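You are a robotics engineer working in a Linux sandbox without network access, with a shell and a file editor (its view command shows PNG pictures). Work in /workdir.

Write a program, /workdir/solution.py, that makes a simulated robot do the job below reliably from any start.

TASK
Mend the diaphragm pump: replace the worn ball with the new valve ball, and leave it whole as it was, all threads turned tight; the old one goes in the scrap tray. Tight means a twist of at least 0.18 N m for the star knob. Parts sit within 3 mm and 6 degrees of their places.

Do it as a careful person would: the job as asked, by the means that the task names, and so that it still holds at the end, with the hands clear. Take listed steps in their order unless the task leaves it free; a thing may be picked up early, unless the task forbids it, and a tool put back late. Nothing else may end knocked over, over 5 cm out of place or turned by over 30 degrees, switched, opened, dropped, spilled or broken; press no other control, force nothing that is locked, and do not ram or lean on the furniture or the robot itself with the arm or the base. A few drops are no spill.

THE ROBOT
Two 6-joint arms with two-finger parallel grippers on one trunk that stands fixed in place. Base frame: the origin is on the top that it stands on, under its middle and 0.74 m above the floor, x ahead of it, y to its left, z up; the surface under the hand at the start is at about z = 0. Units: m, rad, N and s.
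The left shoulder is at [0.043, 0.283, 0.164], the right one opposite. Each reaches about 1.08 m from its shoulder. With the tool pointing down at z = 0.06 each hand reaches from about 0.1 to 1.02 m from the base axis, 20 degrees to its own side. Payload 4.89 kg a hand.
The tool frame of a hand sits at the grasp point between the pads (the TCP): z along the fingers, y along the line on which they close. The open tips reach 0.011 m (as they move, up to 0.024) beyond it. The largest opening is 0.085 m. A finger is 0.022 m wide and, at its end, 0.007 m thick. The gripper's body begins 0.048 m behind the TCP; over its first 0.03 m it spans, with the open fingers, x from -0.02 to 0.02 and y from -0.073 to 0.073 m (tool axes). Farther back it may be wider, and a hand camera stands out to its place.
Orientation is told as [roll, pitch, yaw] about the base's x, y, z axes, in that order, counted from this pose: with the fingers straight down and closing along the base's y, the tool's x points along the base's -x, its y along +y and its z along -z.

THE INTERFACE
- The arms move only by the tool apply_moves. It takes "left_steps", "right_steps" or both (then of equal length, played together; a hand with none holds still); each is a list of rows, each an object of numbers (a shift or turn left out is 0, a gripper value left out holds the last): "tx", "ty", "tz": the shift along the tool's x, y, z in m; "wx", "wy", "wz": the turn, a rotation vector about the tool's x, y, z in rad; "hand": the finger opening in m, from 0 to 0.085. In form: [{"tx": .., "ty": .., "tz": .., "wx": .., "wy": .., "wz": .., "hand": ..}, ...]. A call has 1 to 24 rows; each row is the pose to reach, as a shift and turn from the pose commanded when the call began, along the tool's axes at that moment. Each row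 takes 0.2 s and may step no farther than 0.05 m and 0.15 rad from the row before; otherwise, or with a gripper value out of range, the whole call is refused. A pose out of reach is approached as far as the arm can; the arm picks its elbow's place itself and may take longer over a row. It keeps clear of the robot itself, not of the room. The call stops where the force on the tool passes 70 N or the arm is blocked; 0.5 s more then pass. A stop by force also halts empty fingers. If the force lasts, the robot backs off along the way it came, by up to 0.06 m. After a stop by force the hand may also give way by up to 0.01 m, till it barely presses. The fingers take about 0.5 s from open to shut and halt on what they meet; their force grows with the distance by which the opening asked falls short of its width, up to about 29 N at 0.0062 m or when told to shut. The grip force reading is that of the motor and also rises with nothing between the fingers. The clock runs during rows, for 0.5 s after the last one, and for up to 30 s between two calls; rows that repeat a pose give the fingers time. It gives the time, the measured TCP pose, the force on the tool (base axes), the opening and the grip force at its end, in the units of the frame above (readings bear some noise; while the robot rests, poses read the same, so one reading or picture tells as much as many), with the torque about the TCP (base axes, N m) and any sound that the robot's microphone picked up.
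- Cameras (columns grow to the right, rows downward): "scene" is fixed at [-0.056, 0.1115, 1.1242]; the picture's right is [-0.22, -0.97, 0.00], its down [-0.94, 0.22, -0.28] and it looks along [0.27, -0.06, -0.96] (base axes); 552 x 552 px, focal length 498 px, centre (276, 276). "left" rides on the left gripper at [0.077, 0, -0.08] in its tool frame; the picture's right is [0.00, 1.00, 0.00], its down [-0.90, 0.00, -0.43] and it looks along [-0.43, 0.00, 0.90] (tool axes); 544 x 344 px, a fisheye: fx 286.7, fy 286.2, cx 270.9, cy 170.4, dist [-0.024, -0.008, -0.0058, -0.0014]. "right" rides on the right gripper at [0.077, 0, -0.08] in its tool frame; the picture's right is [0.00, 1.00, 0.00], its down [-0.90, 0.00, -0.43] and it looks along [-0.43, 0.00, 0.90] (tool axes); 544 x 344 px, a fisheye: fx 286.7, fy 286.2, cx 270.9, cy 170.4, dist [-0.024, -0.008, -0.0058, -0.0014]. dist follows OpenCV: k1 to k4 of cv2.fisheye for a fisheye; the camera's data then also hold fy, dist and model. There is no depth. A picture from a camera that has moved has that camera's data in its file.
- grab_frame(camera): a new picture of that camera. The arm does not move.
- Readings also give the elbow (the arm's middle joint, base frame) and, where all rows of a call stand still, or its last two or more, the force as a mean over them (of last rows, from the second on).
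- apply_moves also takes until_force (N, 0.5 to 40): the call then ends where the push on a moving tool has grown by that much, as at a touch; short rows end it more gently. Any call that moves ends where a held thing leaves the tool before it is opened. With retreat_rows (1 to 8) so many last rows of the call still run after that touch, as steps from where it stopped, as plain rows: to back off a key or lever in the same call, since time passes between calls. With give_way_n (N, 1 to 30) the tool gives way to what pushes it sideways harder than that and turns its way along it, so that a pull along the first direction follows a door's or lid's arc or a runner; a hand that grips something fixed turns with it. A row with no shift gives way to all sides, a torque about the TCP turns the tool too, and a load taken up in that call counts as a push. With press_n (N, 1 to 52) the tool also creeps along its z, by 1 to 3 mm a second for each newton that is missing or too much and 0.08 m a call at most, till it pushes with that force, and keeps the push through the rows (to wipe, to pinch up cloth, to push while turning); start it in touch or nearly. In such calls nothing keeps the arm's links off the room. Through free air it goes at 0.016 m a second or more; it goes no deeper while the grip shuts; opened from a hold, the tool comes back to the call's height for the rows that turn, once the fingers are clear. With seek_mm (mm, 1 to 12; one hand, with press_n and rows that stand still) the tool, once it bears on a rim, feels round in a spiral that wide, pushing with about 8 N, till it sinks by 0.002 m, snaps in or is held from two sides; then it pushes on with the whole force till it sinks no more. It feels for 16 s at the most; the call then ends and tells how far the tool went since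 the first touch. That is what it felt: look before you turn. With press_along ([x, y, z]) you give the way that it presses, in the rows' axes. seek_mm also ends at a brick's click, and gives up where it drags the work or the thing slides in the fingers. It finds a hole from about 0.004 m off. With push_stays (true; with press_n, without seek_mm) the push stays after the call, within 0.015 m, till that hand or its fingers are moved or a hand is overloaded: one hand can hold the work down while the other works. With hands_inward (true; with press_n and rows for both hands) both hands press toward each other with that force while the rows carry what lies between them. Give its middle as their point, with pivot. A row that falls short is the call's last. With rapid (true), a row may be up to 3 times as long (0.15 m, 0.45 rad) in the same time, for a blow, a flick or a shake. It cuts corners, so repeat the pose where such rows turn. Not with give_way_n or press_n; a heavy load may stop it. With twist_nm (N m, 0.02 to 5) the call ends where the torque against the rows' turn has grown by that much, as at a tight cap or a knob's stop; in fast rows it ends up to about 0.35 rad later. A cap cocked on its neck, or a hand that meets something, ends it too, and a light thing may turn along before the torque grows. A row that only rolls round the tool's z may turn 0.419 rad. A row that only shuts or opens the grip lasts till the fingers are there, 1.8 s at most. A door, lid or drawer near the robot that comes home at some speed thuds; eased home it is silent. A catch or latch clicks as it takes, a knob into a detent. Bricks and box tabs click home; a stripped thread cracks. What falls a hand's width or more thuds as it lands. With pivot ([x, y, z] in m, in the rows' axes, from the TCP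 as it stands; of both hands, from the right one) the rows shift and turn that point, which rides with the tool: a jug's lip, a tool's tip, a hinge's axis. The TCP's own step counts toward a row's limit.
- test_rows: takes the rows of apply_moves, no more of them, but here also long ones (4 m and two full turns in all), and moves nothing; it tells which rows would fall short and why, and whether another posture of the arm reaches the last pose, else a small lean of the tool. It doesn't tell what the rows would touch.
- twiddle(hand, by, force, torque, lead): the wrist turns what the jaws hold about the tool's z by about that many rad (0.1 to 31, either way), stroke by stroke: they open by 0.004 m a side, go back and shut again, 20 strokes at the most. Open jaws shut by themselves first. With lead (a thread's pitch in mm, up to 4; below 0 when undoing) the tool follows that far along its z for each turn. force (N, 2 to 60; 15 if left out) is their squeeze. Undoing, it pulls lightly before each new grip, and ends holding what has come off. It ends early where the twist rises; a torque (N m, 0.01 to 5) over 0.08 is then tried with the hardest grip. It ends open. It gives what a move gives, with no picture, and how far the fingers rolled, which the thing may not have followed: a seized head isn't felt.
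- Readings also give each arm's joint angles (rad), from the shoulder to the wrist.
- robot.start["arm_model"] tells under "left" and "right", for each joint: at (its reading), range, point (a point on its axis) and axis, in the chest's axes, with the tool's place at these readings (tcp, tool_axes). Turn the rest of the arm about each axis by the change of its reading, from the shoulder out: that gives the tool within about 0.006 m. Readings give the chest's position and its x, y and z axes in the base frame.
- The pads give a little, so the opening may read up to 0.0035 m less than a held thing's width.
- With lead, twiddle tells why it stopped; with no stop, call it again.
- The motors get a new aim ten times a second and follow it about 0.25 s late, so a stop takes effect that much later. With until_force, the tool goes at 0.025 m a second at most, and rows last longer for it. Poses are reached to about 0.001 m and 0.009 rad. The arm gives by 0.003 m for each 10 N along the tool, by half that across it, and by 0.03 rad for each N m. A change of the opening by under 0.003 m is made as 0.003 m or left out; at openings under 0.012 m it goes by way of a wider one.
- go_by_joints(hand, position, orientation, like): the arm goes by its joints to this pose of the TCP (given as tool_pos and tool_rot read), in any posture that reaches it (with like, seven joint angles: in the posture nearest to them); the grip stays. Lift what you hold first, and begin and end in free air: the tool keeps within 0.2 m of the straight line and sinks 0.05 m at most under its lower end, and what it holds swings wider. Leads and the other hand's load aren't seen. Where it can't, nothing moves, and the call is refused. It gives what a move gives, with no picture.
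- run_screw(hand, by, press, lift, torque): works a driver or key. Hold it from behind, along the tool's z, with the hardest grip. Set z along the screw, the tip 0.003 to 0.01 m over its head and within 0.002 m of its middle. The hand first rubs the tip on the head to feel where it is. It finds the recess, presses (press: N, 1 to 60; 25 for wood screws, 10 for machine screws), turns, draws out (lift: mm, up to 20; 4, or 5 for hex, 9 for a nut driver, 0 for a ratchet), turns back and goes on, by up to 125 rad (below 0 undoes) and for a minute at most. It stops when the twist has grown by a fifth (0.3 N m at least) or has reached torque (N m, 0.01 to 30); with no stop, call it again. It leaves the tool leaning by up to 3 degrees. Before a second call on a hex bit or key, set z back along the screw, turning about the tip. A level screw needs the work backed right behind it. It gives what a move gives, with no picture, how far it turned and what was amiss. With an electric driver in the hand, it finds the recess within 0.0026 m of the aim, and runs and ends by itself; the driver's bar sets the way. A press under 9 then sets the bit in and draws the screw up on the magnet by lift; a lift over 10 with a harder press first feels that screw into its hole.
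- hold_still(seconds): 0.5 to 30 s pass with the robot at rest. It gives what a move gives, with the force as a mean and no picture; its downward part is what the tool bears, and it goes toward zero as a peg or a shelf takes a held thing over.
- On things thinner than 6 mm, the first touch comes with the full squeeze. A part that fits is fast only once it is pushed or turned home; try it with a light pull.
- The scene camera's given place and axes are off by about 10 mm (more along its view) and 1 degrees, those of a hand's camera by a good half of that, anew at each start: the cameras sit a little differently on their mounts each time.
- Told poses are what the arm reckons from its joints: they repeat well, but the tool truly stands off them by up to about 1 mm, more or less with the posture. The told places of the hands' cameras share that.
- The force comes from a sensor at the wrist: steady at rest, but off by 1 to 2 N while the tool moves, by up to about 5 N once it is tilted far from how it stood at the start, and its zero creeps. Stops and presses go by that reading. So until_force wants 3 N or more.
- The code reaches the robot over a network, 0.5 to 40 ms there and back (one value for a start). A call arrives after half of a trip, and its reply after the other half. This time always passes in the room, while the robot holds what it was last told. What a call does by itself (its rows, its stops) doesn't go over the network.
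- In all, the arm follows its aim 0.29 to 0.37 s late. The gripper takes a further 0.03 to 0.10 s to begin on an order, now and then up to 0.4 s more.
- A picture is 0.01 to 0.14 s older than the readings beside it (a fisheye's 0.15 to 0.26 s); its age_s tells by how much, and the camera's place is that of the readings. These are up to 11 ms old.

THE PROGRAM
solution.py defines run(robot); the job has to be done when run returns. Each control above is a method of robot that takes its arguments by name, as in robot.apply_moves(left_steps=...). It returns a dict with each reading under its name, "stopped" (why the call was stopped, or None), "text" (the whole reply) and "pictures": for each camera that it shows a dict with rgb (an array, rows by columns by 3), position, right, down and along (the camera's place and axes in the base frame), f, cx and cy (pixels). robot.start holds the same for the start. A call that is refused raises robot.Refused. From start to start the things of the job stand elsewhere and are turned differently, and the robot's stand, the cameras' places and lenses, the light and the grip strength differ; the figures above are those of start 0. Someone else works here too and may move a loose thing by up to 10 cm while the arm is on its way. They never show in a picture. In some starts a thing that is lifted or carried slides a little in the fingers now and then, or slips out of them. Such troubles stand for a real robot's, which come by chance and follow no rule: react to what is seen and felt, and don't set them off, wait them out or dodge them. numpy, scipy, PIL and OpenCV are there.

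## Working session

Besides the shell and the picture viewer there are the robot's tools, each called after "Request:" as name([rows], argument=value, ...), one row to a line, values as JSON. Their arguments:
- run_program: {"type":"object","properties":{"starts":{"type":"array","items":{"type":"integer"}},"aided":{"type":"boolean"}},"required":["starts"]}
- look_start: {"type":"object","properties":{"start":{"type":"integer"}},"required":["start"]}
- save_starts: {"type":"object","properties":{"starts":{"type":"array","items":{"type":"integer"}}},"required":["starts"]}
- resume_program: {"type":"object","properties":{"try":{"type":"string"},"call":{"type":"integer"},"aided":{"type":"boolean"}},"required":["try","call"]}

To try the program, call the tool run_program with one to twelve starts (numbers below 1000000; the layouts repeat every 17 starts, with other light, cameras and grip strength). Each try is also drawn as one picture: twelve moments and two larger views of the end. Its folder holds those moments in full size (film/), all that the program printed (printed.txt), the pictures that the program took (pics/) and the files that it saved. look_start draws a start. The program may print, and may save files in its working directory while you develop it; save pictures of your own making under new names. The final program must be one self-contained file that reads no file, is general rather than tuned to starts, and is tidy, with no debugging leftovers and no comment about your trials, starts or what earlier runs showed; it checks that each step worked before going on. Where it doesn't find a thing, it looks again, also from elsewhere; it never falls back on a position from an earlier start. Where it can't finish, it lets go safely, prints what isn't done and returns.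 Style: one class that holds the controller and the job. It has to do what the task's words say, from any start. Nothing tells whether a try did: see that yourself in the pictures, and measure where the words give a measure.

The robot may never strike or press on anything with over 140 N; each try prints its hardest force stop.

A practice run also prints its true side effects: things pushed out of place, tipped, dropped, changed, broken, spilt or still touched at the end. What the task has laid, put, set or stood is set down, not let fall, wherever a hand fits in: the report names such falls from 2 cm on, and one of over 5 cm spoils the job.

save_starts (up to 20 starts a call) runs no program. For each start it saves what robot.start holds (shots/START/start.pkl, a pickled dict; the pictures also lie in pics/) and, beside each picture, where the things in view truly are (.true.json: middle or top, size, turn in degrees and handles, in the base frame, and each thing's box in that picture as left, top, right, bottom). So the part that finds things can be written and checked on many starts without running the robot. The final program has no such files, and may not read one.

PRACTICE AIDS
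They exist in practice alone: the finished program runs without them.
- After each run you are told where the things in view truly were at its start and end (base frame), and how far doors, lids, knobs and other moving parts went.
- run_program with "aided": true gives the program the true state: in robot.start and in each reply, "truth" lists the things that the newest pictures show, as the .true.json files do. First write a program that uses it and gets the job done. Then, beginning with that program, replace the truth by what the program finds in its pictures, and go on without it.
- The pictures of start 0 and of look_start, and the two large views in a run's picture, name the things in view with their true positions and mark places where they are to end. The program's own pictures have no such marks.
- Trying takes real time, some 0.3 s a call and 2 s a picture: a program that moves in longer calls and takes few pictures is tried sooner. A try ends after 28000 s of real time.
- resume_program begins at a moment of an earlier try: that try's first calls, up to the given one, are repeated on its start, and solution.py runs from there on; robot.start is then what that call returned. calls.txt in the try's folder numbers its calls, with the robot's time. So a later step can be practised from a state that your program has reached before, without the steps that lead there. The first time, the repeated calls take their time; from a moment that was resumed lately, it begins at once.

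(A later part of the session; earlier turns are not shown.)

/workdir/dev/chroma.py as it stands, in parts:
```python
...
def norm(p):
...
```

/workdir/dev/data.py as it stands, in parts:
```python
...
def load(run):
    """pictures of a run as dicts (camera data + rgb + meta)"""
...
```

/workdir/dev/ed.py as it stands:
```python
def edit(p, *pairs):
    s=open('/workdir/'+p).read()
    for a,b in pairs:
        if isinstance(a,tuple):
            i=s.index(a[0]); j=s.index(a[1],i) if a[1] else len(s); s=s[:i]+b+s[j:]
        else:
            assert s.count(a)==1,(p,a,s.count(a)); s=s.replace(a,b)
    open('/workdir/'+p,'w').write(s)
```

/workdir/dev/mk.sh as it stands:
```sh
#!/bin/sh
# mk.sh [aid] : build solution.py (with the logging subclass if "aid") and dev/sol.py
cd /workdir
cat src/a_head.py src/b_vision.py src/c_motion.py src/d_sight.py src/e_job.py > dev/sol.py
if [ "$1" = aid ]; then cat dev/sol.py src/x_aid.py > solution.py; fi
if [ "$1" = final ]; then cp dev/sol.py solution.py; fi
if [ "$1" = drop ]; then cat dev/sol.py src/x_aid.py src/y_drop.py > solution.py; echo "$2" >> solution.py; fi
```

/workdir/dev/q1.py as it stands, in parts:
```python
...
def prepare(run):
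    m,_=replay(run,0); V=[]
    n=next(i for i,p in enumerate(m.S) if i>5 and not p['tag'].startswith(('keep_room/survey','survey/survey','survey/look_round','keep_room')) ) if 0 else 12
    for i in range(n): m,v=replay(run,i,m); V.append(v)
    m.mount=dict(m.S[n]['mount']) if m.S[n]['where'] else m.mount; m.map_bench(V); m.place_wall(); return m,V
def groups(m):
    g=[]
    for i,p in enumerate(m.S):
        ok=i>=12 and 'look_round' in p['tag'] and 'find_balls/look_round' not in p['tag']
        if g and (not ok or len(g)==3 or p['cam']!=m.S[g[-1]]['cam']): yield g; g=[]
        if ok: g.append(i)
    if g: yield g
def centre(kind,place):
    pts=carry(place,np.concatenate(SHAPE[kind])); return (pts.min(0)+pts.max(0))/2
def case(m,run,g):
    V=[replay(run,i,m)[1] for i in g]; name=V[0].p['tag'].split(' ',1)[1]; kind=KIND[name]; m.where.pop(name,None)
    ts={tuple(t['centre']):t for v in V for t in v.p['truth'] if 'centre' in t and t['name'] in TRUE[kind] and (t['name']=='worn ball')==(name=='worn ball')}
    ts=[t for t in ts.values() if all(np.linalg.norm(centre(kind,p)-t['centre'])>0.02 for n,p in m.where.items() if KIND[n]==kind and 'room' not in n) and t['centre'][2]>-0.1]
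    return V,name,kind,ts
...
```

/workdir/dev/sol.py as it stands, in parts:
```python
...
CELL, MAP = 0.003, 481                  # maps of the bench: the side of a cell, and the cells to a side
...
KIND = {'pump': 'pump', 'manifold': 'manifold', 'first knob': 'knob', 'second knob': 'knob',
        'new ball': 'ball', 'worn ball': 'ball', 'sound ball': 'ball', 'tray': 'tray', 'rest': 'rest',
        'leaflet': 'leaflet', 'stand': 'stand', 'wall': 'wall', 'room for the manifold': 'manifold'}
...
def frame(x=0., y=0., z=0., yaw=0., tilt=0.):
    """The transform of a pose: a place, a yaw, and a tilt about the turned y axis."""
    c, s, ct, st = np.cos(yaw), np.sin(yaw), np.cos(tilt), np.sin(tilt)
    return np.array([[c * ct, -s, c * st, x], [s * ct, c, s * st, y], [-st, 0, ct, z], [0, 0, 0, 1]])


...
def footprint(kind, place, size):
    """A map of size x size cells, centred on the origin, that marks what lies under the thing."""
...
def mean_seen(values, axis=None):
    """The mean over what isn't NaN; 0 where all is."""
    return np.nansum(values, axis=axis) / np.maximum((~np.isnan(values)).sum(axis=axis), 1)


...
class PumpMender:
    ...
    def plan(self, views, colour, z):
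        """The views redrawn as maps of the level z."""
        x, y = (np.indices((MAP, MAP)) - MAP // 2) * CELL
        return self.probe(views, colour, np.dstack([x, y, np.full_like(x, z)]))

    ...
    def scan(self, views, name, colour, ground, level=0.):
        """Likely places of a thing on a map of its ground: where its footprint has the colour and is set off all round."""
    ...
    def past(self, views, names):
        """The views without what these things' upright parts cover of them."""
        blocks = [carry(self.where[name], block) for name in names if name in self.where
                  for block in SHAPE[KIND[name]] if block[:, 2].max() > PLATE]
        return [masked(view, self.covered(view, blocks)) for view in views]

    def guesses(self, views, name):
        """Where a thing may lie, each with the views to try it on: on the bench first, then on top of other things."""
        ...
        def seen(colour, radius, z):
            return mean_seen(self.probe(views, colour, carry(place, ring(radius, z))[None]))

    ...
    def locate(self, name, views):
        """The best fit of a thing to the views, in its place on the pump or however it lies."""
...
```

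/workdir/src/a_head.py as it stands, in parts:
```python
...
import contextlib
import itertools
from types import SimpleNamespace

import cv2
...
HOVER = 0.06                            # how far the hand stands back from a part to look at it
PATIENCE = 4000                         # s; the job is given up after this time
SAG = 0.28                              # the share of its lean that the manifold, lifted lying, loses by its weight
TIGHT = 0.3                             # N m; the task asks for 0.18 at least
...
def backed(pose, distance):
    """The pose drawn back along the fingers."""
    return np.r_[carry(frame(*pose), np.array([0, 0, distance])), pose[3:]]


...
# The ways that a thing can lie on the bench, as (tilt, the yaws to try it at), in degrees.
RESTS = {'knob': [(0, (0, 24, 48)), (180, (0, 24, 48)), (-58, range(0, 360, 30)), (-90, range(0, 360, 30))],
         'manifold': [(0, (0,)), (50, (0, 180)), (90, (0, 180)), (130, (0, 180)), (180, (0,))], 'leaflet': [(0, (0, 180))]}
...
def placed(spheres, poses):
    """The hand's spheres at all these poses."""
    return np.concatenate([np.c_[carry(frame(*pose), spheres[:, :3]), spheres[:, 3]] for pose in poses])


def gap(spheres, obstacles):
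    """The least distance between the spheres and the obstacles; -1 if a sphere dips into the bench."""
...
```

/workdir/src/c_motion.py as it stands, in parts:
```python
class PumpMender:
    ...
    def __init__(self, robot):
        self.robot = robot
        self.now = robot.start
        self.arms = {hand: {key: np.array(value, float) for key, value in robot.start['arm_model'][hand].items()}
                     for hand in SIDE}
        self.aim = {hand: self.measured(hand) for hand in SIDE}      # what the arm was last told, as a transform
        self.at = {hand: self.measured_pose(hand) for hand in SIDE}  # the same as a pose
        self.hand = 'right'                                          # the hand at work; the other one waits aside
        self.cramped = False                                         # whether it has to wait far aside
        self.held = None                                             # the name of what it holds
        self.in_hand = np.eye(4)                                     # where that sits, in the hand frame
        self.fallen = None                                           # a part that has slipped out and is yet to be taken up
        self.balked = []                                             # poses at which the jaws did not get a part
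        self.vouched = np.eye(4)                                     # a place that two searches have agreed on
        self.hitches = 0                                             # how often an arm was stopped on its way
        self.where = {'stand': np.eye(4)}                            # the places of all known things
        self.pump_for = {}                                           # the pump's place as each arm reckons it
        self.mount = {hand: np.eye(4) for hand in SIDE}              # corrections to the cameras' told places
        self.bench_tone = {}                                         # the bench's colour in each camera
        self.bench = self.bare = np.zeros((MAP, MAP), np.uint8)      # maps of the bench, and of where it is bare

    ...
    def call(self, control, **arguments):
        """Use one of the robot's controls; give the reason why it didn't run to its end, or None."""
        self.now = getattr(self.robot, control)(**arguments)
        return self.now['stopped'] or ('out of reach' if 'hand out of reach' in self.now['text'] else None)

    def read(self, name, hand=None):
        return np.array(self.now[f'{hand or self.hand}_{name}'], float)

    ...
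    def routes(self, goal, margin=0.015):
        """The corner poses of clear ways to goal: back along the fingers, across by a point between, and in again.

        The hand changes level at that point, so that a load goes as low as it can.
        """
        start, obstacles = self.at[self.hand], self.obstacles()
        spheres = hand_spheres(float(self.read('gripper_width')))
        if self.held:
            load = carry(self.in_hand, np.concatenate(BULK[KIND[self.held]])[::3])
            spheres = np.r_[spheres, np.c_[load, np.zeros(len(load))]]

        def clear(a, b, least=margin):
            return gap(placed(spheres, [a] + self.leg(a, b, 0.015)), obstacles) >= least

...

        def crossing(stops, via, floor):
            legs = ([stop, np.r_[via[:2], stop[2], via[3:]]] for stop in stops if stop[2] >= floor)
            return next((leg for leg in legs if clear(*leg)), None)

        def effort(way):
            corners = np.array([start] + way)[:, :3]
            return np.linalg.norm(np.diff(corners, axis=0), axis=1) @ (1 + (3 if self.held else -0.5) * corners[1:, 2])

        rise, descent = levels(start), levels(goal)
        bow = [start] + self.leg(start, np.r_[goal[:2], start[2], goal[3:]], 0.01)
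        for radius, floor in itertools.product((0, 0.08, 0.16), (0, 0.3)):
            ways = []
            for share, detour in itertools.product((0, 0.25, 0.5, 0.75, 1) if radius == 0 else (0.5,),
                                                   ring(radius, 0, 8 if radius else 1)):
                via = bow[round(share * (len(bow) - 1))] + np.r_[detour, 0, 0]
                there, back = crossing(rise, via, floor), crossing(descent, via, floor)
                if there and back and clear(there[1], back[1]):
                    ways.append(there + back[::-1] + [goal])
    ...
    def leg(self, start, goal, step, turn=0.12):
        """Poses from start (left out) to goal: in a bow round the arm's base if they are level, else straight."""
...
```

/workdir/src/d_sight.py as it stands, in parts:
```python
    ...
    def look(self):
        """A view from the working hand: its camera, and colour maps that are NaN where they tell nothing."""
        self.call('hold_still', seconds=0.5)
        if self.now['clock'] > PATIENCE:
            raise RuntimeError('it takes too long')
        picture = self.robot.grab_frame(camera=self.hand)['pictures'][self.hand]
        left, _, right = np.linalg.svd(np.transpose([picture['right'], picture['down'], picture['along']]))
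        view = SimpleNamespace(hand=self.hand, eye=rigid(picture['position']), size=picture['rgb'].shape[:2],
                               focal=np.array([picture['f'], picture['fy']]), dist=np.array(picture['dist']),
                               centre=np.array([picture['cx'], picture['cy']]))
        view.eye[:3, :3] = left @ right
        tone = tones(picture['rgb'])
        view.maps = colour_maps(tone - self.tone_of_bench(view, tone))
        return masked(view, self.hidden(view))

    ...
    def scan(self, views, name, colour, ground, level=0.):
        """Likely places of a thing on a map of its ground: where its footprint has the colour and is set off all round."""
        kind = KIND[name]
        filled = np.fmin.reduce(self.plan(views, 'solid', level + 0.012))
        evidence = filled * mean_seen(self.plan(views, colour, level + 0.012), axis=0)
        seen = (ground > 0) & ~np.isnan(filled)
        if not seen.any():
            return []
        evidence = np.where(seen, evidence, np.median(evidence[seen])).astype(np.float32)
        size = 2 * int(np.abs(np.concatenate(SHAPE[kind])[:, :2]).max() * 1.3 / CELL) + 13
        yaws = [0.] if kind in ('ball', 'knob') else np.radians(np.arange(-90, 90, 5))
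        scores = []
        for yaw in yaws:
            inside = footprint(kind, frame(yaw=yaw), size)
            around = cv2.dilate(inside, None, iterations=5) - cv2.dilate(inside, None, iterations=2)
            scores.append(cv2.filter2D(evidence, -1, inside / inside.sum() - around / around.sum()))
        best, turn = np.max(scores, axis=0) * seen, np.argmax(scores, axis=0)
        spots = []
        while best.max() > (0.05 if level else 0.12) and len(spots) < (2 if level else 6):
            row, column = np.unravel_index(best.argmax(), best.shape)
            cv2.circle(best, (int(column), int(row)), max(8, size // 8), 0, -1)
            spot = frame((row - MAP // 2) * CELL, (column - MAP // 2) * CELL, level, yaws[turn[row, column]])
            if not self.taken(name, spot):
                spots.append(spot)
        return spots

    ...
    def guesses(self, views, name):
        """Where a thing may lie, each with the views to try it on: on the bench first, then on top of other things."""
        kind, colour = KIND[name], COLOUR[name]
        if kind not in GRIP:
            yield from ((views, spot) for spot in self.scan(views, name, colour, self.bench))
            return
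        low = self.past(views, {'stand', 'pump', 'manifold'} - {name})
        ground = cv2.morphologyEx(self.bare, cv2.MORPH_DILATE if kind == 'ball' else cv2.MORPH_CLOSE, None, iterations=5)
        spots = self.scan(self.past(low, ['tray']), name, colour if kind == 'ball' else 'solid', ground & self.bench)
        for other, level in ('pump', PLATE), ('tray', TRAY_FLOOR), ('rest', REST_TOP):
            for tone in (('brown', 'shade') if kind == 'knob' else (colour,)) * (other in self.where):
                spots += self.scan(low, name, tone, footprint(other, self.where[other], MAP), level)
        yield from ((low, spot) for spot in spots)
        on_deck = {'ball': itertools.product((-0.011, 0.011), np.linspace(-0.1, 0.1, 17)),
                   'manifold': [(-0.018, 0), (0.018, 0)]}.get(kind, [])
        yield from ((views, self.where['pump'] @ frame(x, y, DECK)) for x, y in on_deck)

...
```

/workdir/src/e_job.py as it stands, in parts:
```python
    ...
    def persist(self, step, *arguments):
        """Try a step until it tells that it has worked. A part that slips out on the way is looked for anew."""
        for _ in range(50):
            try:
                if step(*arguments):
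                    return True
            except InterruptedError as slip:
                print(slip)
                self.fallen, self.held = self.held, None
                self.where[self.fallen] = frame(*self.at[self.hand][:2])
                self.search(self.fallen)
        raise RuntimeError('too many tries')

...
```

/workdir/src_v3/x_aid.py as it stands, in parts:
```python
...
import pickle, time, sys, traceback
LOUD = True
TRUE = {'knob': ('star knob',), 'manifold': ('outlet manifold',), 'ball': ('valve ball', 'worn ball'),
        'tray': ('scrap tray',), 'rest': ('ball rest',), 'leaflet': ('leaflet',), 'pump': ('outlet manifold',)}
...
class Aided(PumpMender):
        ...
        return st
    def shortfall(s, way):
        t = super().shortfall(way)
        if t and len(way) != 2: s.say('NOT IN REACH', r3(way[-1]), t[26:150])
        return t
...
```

View /workdir/v/q2.png

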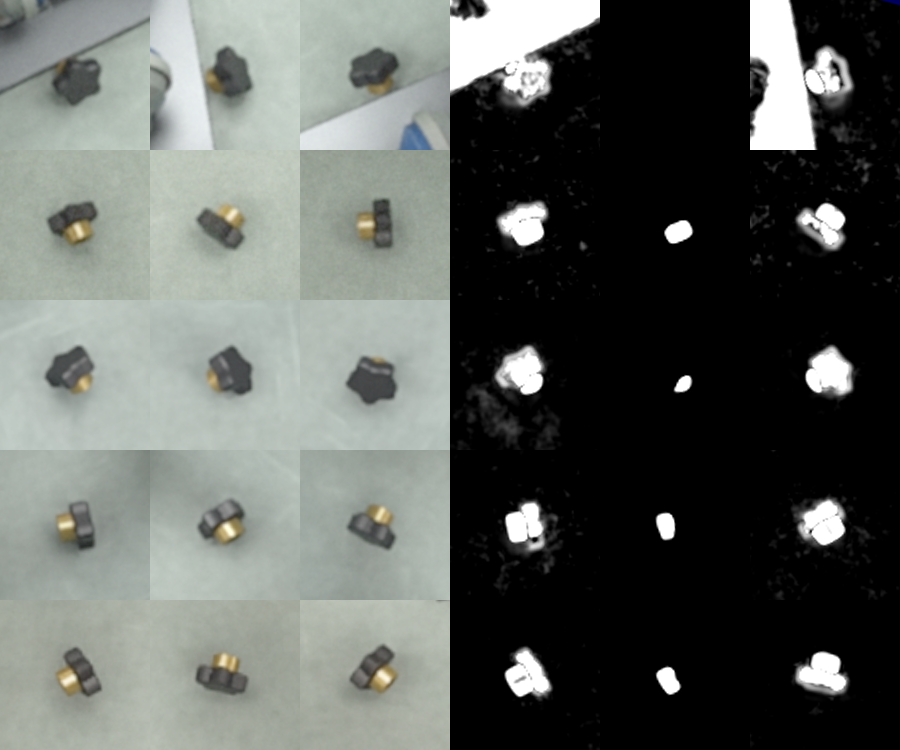

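```bash
cd /workdir/dev && cat > s3.py <<'EOF'
"""collects the knob search cases that have the true knob in sight: python3 s3.py -> v/cases.pkl"""
from q1 import *
out=[]
for d in sorted(glob.glob('../runs/02[0-4]_start*')):
    run=os.path.basename(d)
    if not os.path.exists(d+'/meta.pkl'): continue
    S=pickle.load(open(d+'/meta.pkl','rb'))
    m=SimpleNamespace(S=S); seen=set()
    for g in groups(m):
        if len(g)<2 or 'knob' not in S[g[0]]['tag'] or 'search' not in S[g[0]]['tag']: continue
        name=S[g[0]]['tag'].split(' ',1)[1]; W=S[g[0]]['where']
        mid=np.mean([S[i]['read'][S[i]['cam']+'_tool_pos'][:2] for i in g],axis=0)
        ts={tuple(t['centre']):t for i in g for t in S[i]['truth'] if t['name']=='star knob'}
        ts=[t for t in ts.values() if all(np.linalg.norm(centre('knob',p)-t['centre'])>0.02 for n,p in W.items() if KIND[n]=='knob' and n!=name) and -0.1<t['centre'][2]<0.1]
        t=min(ts,key=lambda t:np.linalg.norm(t['centre'][:2]-mid),default=None)
        dist=np.linalg.norm(t['centre'][:2]-mid) if t else 9
        key=(tuple(np.round(t['centre'],2)) if t else None,dist<0.1,dist<0.25)
        if key in seen: continue
        seen.add(key); out.append((run,g,name,t,dist))
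pickle.dump(out,open('../v/cases.pkl','wb')); print(len(out),sum(c[4]<0.1 for c in out),sum(c[4]<0.25 for c in out))
EOF
python3 s3.py; cat > s4.py <<'EOF'
"""locate() on the knob cases: s4.py tag part"""
from q1 import *
C=pickle.load(open('../v/cases.pkl','rb')); runs=sorted({c[0] for c in C})[int(sys.argv[2])::2]; out=[]
for run in runs:
    m,_=prepare(run)
    for _,g,name,t,dist in [c for c in C if c[0]==run]:
        V,name,kind,ts=case(m,run,g); t0=time.time(); f=m.locate(name,V); dt=time.time()-t0
        G=[s for _,s in m.guesses(V,name)]
        e=np.linalg.norm(t['centre']-centre(kind,f.place)) if t and f.place is not None else 9
        tilt=np.degrees(np.arccos(np.clip(f.place[2,2],-1,1))) if f.place is not None else -1
        out.append(dict(run=run,g=g,t=t,dist=dist,q=f.quality,e=e,tilt=tilt,dt=dt,place=f.place,gd=min([np.linalg.norm(s[:2,3]-t['centre'][:2]) for s in G] or [9]) if t else 9,n=len(G)))
pickle.dump(out,open(f'../v/s4_{sys.argv[1]}_{sys.argv[2]}.pkl','wb'))
EOF
cat > s5.py <<'EOF'
import pickle,sys,numpy as np
for tag in [a for a in sys.argv[1:] if a!='-v']:
    R=sum([pickle.load(open(f'/workdir/v/s4_{tag}_{k}.pkl','rb')) for k in (0,1)],[])
    for lo,hi in (0,0.1),(0.1,0.25),(0.25,99):
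        S=[r for r in R if lo<=r['dist']<hi]; H=[r for r in S if r['e']<0.012]; F=[r for r in S if r['e']>=0.012]
        print(tag,lo,'n',len(S),'guessed',sum(r['gd']<0.015 for r in S),'hit',len(H),'q>.7',sum(r['q']>0.7 for r in H),'q10/50 %s'%np.round(np.percentile([r['q'] for r in H] or [0],[10,50]),2),'tiltbad',sum(abs(r['tilt']-r['t']['tilt'])>20 for r in H),'false',np.round(sorted(r['q'] for r in F)[::-1][:5],2),'%.1fs'%np.mean([r['dt'] for r in S]))
    if '-v' in sys.argv:
        for r in R:
            if r['dist']<0.15 and (r['e']>0.012 or r['q']<0.7 or abs(r['tilt']-r['t']['tilt'])>20): print(' ',r['run'].replace('_start','_'),r['g'][0],'d %.2f gd %.3f q %.2f e %.3f tilt %.0f/%s'%(r['dist'],r['gd'],r['q'],r['e'],r['tilt'],r['t']['tilt']),r['t']['centre'])
EOF
cat > s4.sh <<'EOF'
#!/bin/sh
cd /workdir/dev; ./mk.sh; export OMP_NUM_THREADS=1 OPENBLAS_NUM_THREADS=1; python3 s4.py $1 0 & python3 s4.py $1 1; wait
EOF
chmod +x s4.sh; time ./s4.sh base; python3 s5.py base -v
```

```text
251 184 230
Still running in the background as job /tmp/bash_jobs.1000/37efacb36af9 (pid 9828).
```

```bash
cd /workdir/dev && cat > /tmp/e.py <<'EOF'
from ed import edit
edit('src/a_head.py',
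 ("import itertools\n", "import itertools\nimport time\n"),
 ("PATIENCE = 4000                         # s; the job is given up after this time\n",
  "PATIENCE = 6000                         # s of moving and of computing, after which the job is given up\n"))
edit('src/c_motion.py',
 ("        self.now = robot.start\n", "        self.now, self.began = robot.start, time.process_time()\n"),
 ("    def read(self, name, hand=None):", '''    def mind_the_time(self):
        if self.now['clock'] + time.process_time() - self.began > PATIENCE:
            raise RuntimeError('it takes too long')

    def read(self, name, hand=None):'''),
 (("        def clear(a, b, least=margin):", "        def crossing("), '''        def clear(a, b):
            return gap(placed(spheres, [a] + self.leg(a, b, 0.015)), obstacles) >= margin

        def levels(end):
            stops = [backed(end, back) for back in np.arange(0, 0.5, 0.0125)]
            rooms = [gap(placed(spheres, [stop]), obstacles) for stop in stops if stop[2] < max(0.47, end[2] + 0.001)]
            least = min(margin, rooms[0] - 0.002, max(0, min(rooms[:5]) - 0.002))
            rooms = list(itertools.takewhile(lambda room: room >= least, rooms))
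            return stops[:len(rooms):2], max(rooms[:20:2])

'''),
 ("        rise, descent = levels(start), levels(goal)\n", """        (rise, room_there), (descent, room_back) = levels(start), levels(goal)
        margin = np.clip(min(room_there, room_back) - 0.002, 0.003, margin)
"""),
 ("        The hand changes level at that point, so that a load goes as low as it can.\n",
  "        The hand changes level at that point, so that a load goes as low as it can. It keeps the margin from all\n        things, or as much of it as a tight spot at either end allows.\n"))
edit('src/d_sight.py',
 ("""        self.call('hold_still', seconds=0.5)
        if self.now['clock'] > PATIENCE:
            raise RuntimeError('it takes too long')
""", """        self.mind_the_time()
        self.call('hold_still', seconds=0.5)
"""))
edit('src/e_job.py',
 ("        for _ in range(50):\n", "        for _ in range(50):\n            self.mind_the_time()\n"))
edit('src/x_aid.py',
 ("    def shortfall(s, way):", """    def mind_the_time(s):
        if time.monotonic() - T0 > REAL: raise RuntimeError('real time is up')
        super().mind_the_time()
    def shortfall(s, way):"""),
 ("LOUD = True\n", "LOUD = True; T0 = time.monotonic(); REAL = 4500\n"))
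EOF
PYTHONPATH=. python3 /tmp/e.py; echo done
```

```text
done
```

```bash
cat /tmp/bash_jobs.1000/37efacb36af9/stdout /tmp/bash_jobs.1000/37efacb36af9/stderr | cut -c1-140; cd /workdir/dev; ./mk.sh; python3 s1.py | grep -v "hand\|load"
```

```text
251 184 230
base 0 n 184 guessed 160 hit 160 q>.7 150 q10/50 [0.73 0.94] tiltbad 3 false [0.52 0.45 0.39 0.36 0.35] 8.7s
base 0.1 n 46 guessed 37 hit 37 q>.7 30 q10/50 [0.66 0.87] tiltbad 0 false [0.43 0.37 0.32 0.31 0.29] 12.5s
base 0.25 n 21 guessed 9 hit 8 q>.7 3 q10/50 [0.34 0.55] tiltbad 2 false [1.   1.   1.   1.   0.59] 13.2s
  020_51 61 d 0.01 gd 0.003 q 0.63 e 0.005 tilt 0/50 [0.288, 0.254, 0.014]
  020_55 42 d 0.00 gd 0.002 q 0.59 e 0.003 tilt 180/180 [0.209, 0.066, 0.021]
  020_62 14 d 0.08 gd 0.105 q 0.23 e 0.437 tilt 58/90 [-0.006, 0.065, 0.015]
  020_62 37 d 0.04 gd 0.138 q 0.22 e 0.380 tilt 58/90 [0.004, -0.103, 0.016]
  024_106 26 d 0.00 gd 0.267 q 0.23 e 0.333 tilt 58/180 [0.336, 0.356, 0.011]
  024_106 41 d 0.01 gd 0.133 q 0.30 e 0.201 tilt 58/90 [0.285, 0.245, 0.015]
  024_106 56 d 0.03 gd 0.071 q 0.29 e 0.083 tilt 0/90 [0.213, 0.217, 0.017]
  024_106 63 d 0.01 gd 0.135 q 0.26 e 0.195 tilt 58/56 [0.275, 0.245, 0.014]
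  024_106 66 d 0.10 gd 0.132 q 0.24 e 0.211 tilt 58/56 [0.275, 0.245, 0.014]
  024_108 20 d 0.07 gd 0.111 q 0.26 e 0.109 tilt 0/56 [0.197, 0.261, 0.013]
  024_108 46 d 0.03 gd 0.040 q 0.21 e 0.030 tilt 0/180 [0.25, -0.017, 0.011]
  024_108 49 d 0.13 gd 0.037 q 0.43 e 0.176 tilt 0/180 [0.25, -0.017, 0.011]
  024_108 72 d 0.06 gd 0.043 q 0.22 e 0.146 tilt 58/180 [0.164, 0.201, 0.011]
  024_108 82 d 0.01 gd 0.166 q 0.27 e 0.291 tilt 58/90 [0.286, 0.261, 0.017]
  024_108 92 d 0.01 gd 0.152 q 0.28 e 0.265 tilt 58/56 [0.285, 0.24, 0.014]
  024_108 95 d 0.10 gd 0.151 q 0.29 e 0.217 tilt 58/56 [0.285, 0.24, 0.014]
  024_108 130 d 0.05 gd 0.046 q 0.25 e 0.041 tilt 0/56 [0.245, 0.012, 0.014]
  024_108 133 d 0.12 gd 0.046 q 0.25 e 0.040 tilt 0/56 [0.245, 0.012, 0.014]
  024_110 31 d 0.11 gd 0.094 q 0.37 e 0.590 tilt 90/180 [0.052, -0.097, 0.011]
  024_110 46 d 0.05 gd 0.019 q 0.36 e 0.085 tilt 0/90 [0.134, 0.146, 0.015]
  024_110 102 d 0.01 gd 0.182 q 0.26 e 0.206 tilt 58/90 [0.25, -0.228, 0.015]
  024_110 130 d 0.01 gd 0.233 q 0.26 e 0.588 tilt 58/56 [0.302, -0.305, 0.014]
  024_114 32 d 0.02 gd 0.347 q 0.35 e 0.372 tilt 58/90 [0.358, 0.443, 0.015]
  024_114 42 d 0.02 gd 0.351 q 0.33 e 0.349 tilt 58/56 [0.349, 0.424, 0.013]
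  024_114 54 d 0.01 gd 0.321 q 0.20 e 0.330 tilt 58/180 [0.335, 0.426, 0.011]
  024_114 61 d 0.01 gd 0.357 q 0.28 e 0.356 tilt 58/90 [0.339, 0.432, 0.016]
  020_52 107 d 0.01 gd 0.001 q 0.67 e 0.004 tilt 58/56 [0.401, -0.178, 0.013]
  020_54 14 d 0.12 gd 0.047 q 0.31 e 0.192 tilt 58/90 [0.142, 0.114, 0.015]
  020_54 34 d 0.01 gd 0.102 q 0.26 e 0.562 tilt 58/90 [0.271, 0.119, 0.017]
  020_63 35 d 0.01 gd 0.002 q 0.57 e 0.004 tilt 58/56 [0.319, 0.349, 0.014]
  020_66 14 d 0.10 gd 0.004 q 0.66 e 0.004 tilt 58/56 [0.056, 0.209, 0.018]
  020_66 17 d 0.08 gd 0.004 q 0.62 e 0.004 tilt 58/56 [0.056, 0.209, 0.018]
  022_87 21 d 0.08 gd 0.002 q 0.67 e 0.001 tilt 180/180 [0.164, -0.064, 0.021]
  024_103 85 d 0.01 gd 0.003 q 0.68 e 0.004 tilt 58/56 [0.402, -0.175, 0.013]
  024_103 104 d 0.01 gd 0.000 q 0.65 e 0.003 tilt 90/90 [0.408, -0.18, 0.018]
  024_103 111 d 0.01 gd 0.002 q 0.66 e 0.004 tilt 0/49 [0.406, -0.181, 0.014]
  024_103 114 d 0.11 gd 0.002 q 0.59 e 0.004 tilt 58/49 [0.406, -0.181, 0.014]
  024_107 26 d 0.01 gd 0.153 q 0.52 e 0.887 tilt 58/90 [0.281, 0.246, 0.017]
  024_113 19 d 0.08 gd 0.004 q 0.66 e 0.003 tilt 53/50 [0.033, -0.076, 0.014]
  024_113 32 d 0.01 gd 0.001 q 0.75 e 0.003 tilt 0/50 [-0.113, 0.183, 0.014]
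  024_113 112 d 0.00 gd 0.130 q 0.45 e 0.437 tilt 58/50 [0.307, -0.057, 0.014]
  024_116 22 d 0.04 gd 0.197 q 0.39 e 0.621 tilt 90/56 [-0.082, -0.114, 0.013]
  024_116 48 d 0.01 gd 0.113 q 0.23 e 0.151 tilt 90/90 [0.282, 0.059, 0.015]

real	26m23.532s
user	45m31.000s
sys	0m25.976s
024_start105
 places 25 poses 60 2.7 s
 routes [True, True, True, True, True, True] 9.6 s
022_start89
 places 25 poses 60 1.3 s
 routes [True, True, True, True, True, True] 3.4 s
020_start65
 places 19 poses 60 1.2 s
 routes [True, True, True, True, True, True] 2.8 s
```

```bash
cd /workdir/dev && python3 - <<'EOF'
from q1 import *
R=sum([pickle.load(open(f'/workdir/v/s4_base_{k}.pkl','rb')) for k in (0,1)],[])
for r in R:
    if r['e']>0.012 and r['q']>0.9:
        S=pickle.load(open(f"../runs/{r['run']}/meta.pkl",'rb')); print(r['run'],r['g'],np.round(r['place'][:3,3],3),[t['centre'] for t in S[r['g'][0]]['truth'] if t['name']=='star knob'])
rows=[]
for run,i in ('024_start110',102),('024_start114',54),('024_start106',26),('024_start108',46),('024_start116',48),('020_start54',34):
    m,_=prepare(run); g=[g for g in groups(m) if g[0]==i][0]; V,name,kind,ts=case(m,run,g); mid=np.mean([v.eye[:2,3] for v in V],axis=0)
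    t=min(ts,key=lambda t:np.linalg.norm(t['centre'][:2]-mid)); c=np.round(np.array(t['centre'][:2])/CELL).astype(int)+MAP//2
    low=m.past(m.past(V,{'stand','pump','manifold'}),['tray']); P=m.plan(low,'solid',0.012); Q=m.plan(low,'shade',0.012); ground=cv2.morphologyEx(m.bare,cv2.MORPH_CLOSE,None,iterations=5)&m.bench
    ims=[*P,np.fmin.reduce(P),*Q,ground]; rows.append(np.hstack([cv2.resize(np.nan_to_num(a[c[0]-15:c[0]+16,c[1]-15:c[1]+16].astype(np.float32),nan=0.5)*255,(124,124),interpolation=cv2.INTER_NEAREST) for a in ims]))
cv2.imwrite('../v/q2.png',np.vstack(rows))
EOF
```

```text
020_start53 [20, 21, 22] [0.166 0.147 0.164] [[0.166, 0.148, 0.176], [0.165, -0.049, 0.167]]
020_start55 [25, 26, 27] [ 0.165 -0.048  0.163] [[0.252, -0.529, 0.011], [0.165, -0.047, 0.176]]
020_start59 [19, 20, 21] [ 0.134 -0.148  0.163] [[0.135, -0.149, 0.176], [0.159, 0.11, 0.011]]
020_start66 [28, 29, 30] [ 0.134 -0.147  0.162] [[0.135, -0.149, 0.176], [0.056, 0.209, 0.018]][ WARN:0@11.411] global loadsave.cpp:1063 imwrite_ Unsupported depth image for selected encoder is fallbacked to CV_8U.
```

View /workdir/v/q2.png

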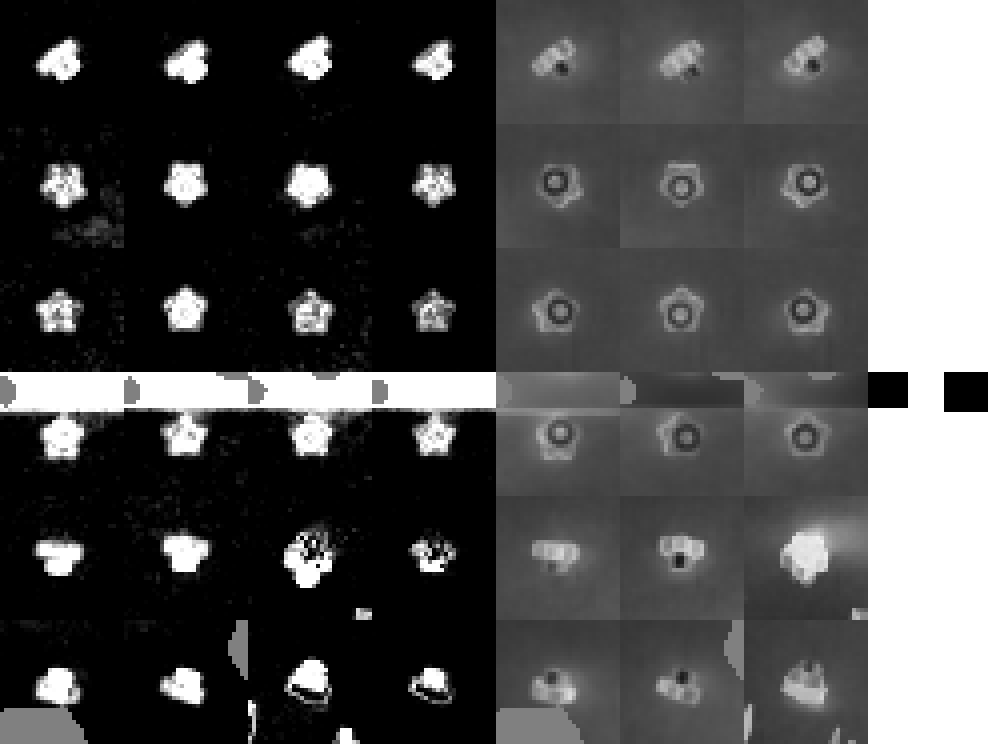

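```bash
cd /workdir/dev && python3 - <<'EOF' 2>&1 | cut -c1-250
from q1 import *
import sol
rows=[]
for run,i in ('024_start110',102),('024_start114',54),('024_start108',46):
    m,_=prepare(run); g=[g for g in groups(m) if g[0]==i][0]; V,name,kind,ts=case(m,run,g); mid=np.mean([v.eye[:2,3] for v in V],axis=0)
    t=min(ts,key=lambda t:np.linalg.norm(t['centre'][:2]-mid)); c=np.round(np.array(t['centre'][:2])/CELL).astype(int)+MAP//2
    low=m.past(m.past(V,{'stand','pump','manifold'}),['tray']); P=m.plan(low,'solid',0.012); ground=cv2.morphologyEx(m.bare,cv2.MORPH_CLOSE,None,iterations=5)&m.bench
    filled=np.fmin.reduce(P); ev=filled*mean_seen(P,axis=0); seen=(ground>0)&~np.isnan(filled); ev=np.where(seen,ev,np.median(ev[seen])).astype(np.float32)
    inside=footprint('knob',frame(),27); around=cv2.dilate(inside,None,iterations=5)-cv2.dilate(inside,None,iterations=2); sc=cv2.filter2D(ev,-1,inside/inside.sum()-around/around.sum())*seen
    sp=m.scan(low,name,'solid',ground); cells=[np.round(s[:2,3]/CELL).astype(int)+MAP//2 for s in sp]
    print(run,t['centre'],'true score %.2f'%sc[c[0]-2:c[0]+3,c[1]-2:c[1]+3].max(),[(np.round(s[:2,3],2).tolist(),round(float(sc[tuple(k)]),2),int((~np.isnan(P[:,k[0],k[1]])).sum())) for s,k in zip(sp,cells)])
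    im=np.dstack([ev*255,ev*255,np.where(seen,ev*255,70)]).astype(np.uint8)
    for k in cells: cv2.circle(im,(int(k[1]),int(k[0])),10,(255,0,0),1)
    cv2.circle(im,(int(c[1]),int(c[0])),10,(0,255,0),1); rows.append(im[100:])
cv2.imwrite('../v/q2.png',np.hstack(rows)[...,::-1])
EOF
```

```text
024_start110 [0.25, -0.228, 0.015] true score 0.54 [([0.1, 0.64], 0.79, 1), ([-0.21, -0.59], 0.74, 1), ([0.25, 0.05], 0.64, 2), ([0.19, -0.03], 0.63, 1), ([-0.26, -0.55], 0.59, 1), ([-0.05, -0.32], 0.54, 1)]
024_start114 [0.335, 0.426, 0.011] true score 0.50 [([0.22, 0.04], 0.82, 1), ([0.57, -0.06], 0.76, 1), ([0.25, 0.08], 0.67, 1), ([-0.03, 0.16], 0.62, 1), ([0.58, -0.08], 0.59, 1), ([0.04, 0.27], 0.56, 1)]
024_start108 [0.25, -0.017, 0.011] true score 0.47 [([0.21, 0.04], 0.81, 3), ([0.21, -0.02], 0.8, 3), ([0.04, -0.18], 0.72, 1), ([0.22, 0.07], 0.65, 1), ([0.15, -0.14], 0.51, 2), ([0.08, -0.65], 0.51, 1)]
```

View /workdir/v/q2.png

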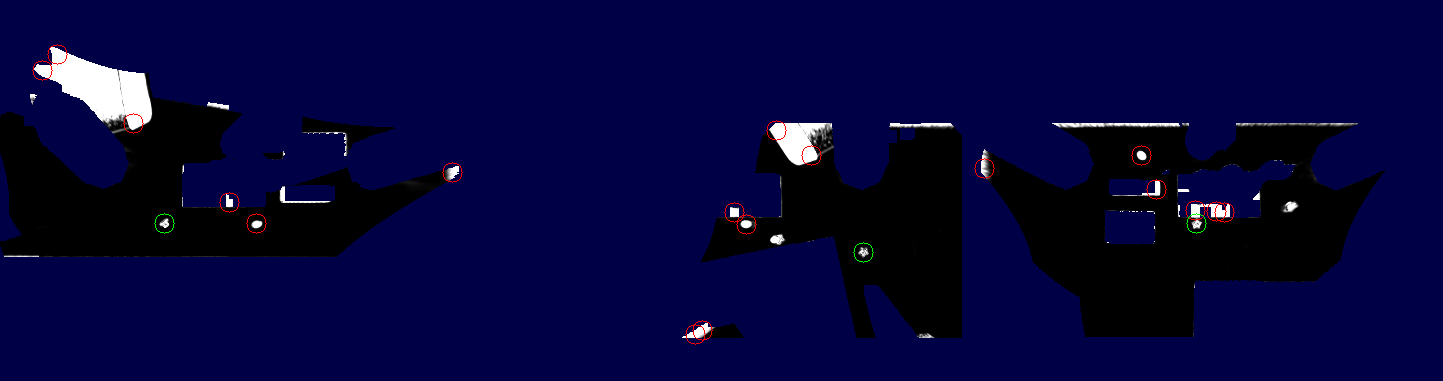

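```bash
cd /workdir/dev && cat > /tmp/e.py <<'EOF'
from ed import edit
edit('src/a_head.py',
 ("RESTS = {'knob': [(0, (0, 24, 48)), (180, (0, 24, 48)), (-58, range(0, 360, 30)), (-90, range(0, 360, 30))],",
  "RESTS = {'knob': [(0, (0, 24, 48)), (180, (0, 24, 48)), *[(tilt, range(0, 360, 30)) for tilt in (50, -58, -90)]],"))
edit('src/d_sight.py',
 ("""        filled = np.fmin.reduce(self.plan(views, 'solid', level + 0.012))
        evidence = filled * mean_seen(self.plan(views, colour, level + 0.012), axis=0)
        seen = (ground > 0) & ~np.isnan(filled)
""", """        solid = self.plan(views, 'solid', level + 0.012)
        evidence = np.fmin.reduce(solid) * mean_seen(self.plan(views, colour, level + 0.012), axis=0)
        witnesses = np.minimum((~np.isnan(solid)).sum(axis=0), 3) * ground
        seen = witnesses > 0
"""),
 ("np.max(scores, axis=0) * seen, np.argmax", "np.max(scores, axis=0) * witnesses / 3, np.argmax"),
 ("""        spots = self.scan(self.past(low, ['tray']), name, colour if kind == 'ball' else 'solid', ground & self.bench)
""", """        ground &= self.bench & ~footprint('pump', self.where['pump'], MAP)
        spots = self.scan(self.past(low, ['tray']), name, colour if kind == 'ball' else 'solid', ground)
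"""))
EOF
PYTHONPATH=. python3 /tmp/e.py; ./mk.sh; cat > s6.py <<'EOF'
from q1 import *
C=[c for c in pickle.load(open('../v/cases.pkl','rb')) if c[4]<0.25]; runs=sorted({c[0] for c in C})[int(sys.argv[1])::2]; ranks=[]
for run in runs:
    m,_=prepare(run)
    for _,g,name,t,dist in [c for c in C if c[0]==run]:
        V,name,kind,ts=case(m,run,g); d=[np.linalg.norm(s[:2,3]-t['centre'][:2]) for _,s in m.guesses(V,name)]
        k=next((i for i,x in enumerate(d) if x<0.013),-1); ranks.append(k)
        if k<0: print(run,g[0],'d %.2f near %.3f'%(dist,min(d or [9])),t['centre'],t['tilt'],len(d))
import collections; print(sorted(collections.Counter(ranks).items()))
EOF
export OMP_NUM_THREADS=1 OPENBLAS_NUM_THREADS=1; time (python3 s6.py 0 & python3 s6.py 1; wait)
```

```text
024_start113 28 d 0.20 near 0.073 [0.033, -0.076, 0.014] 50 15
024_start113 42 d 0.19 near 0.091 [-0.113, 0.183, 0.014] 50 13
024_start113 55 d 0.25 near 0.110 [0.007, 0.339, 0.014] 56 15
[(-1, 3), (0, 84), (1, 10), (5, 1), (6, 2), (8, 2)]
[(0, 118), (1, 8), (6, 2)]
real	3m10.107s
user	5m25.363s
sys	0m16.802s
```

```bash
cd /workdir && ls && wc -l src/*.py && cat dev/mk.sh && ls runs 2>/dev/null | tail -5
```

```text
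dev
pics
runs
shots
solution.py
src
src_v1
src_v2
src_v3
start0
v
  227 src/a_head.py
   97 src/b_vision.py
  344 src/c_motion.py
  341 src/d_sight.py
  371 src/e_job.py
   93 src/x_aid.py
   70 src/y_drop.py
   35 src/z_stat.py
 1578 total
#!/bin/sh
# mk.sh [aid] : build solution.py (with the logging subclass if "aid") and dev/sol.py
cd /workdir
cat src/a_head.py src/b_vision.py src/c_motion.py src/d_sight.py src/e_job.py > dev/sol.py
if [ "$1" = aid ]; then cat dev/sol.py src/x_aid.py > solution.py; fi
if [ "$1" = final ]; then cp dev/sol.py solution.py; fi
if [ "$1" = drop ]; then cat dev/sol.py src/x_aid.py src/y_drop.py > solution.py; echo "$2" >> solution.py; fi
024_start109
024_start110
024_start113
024_start114
024_start116
```

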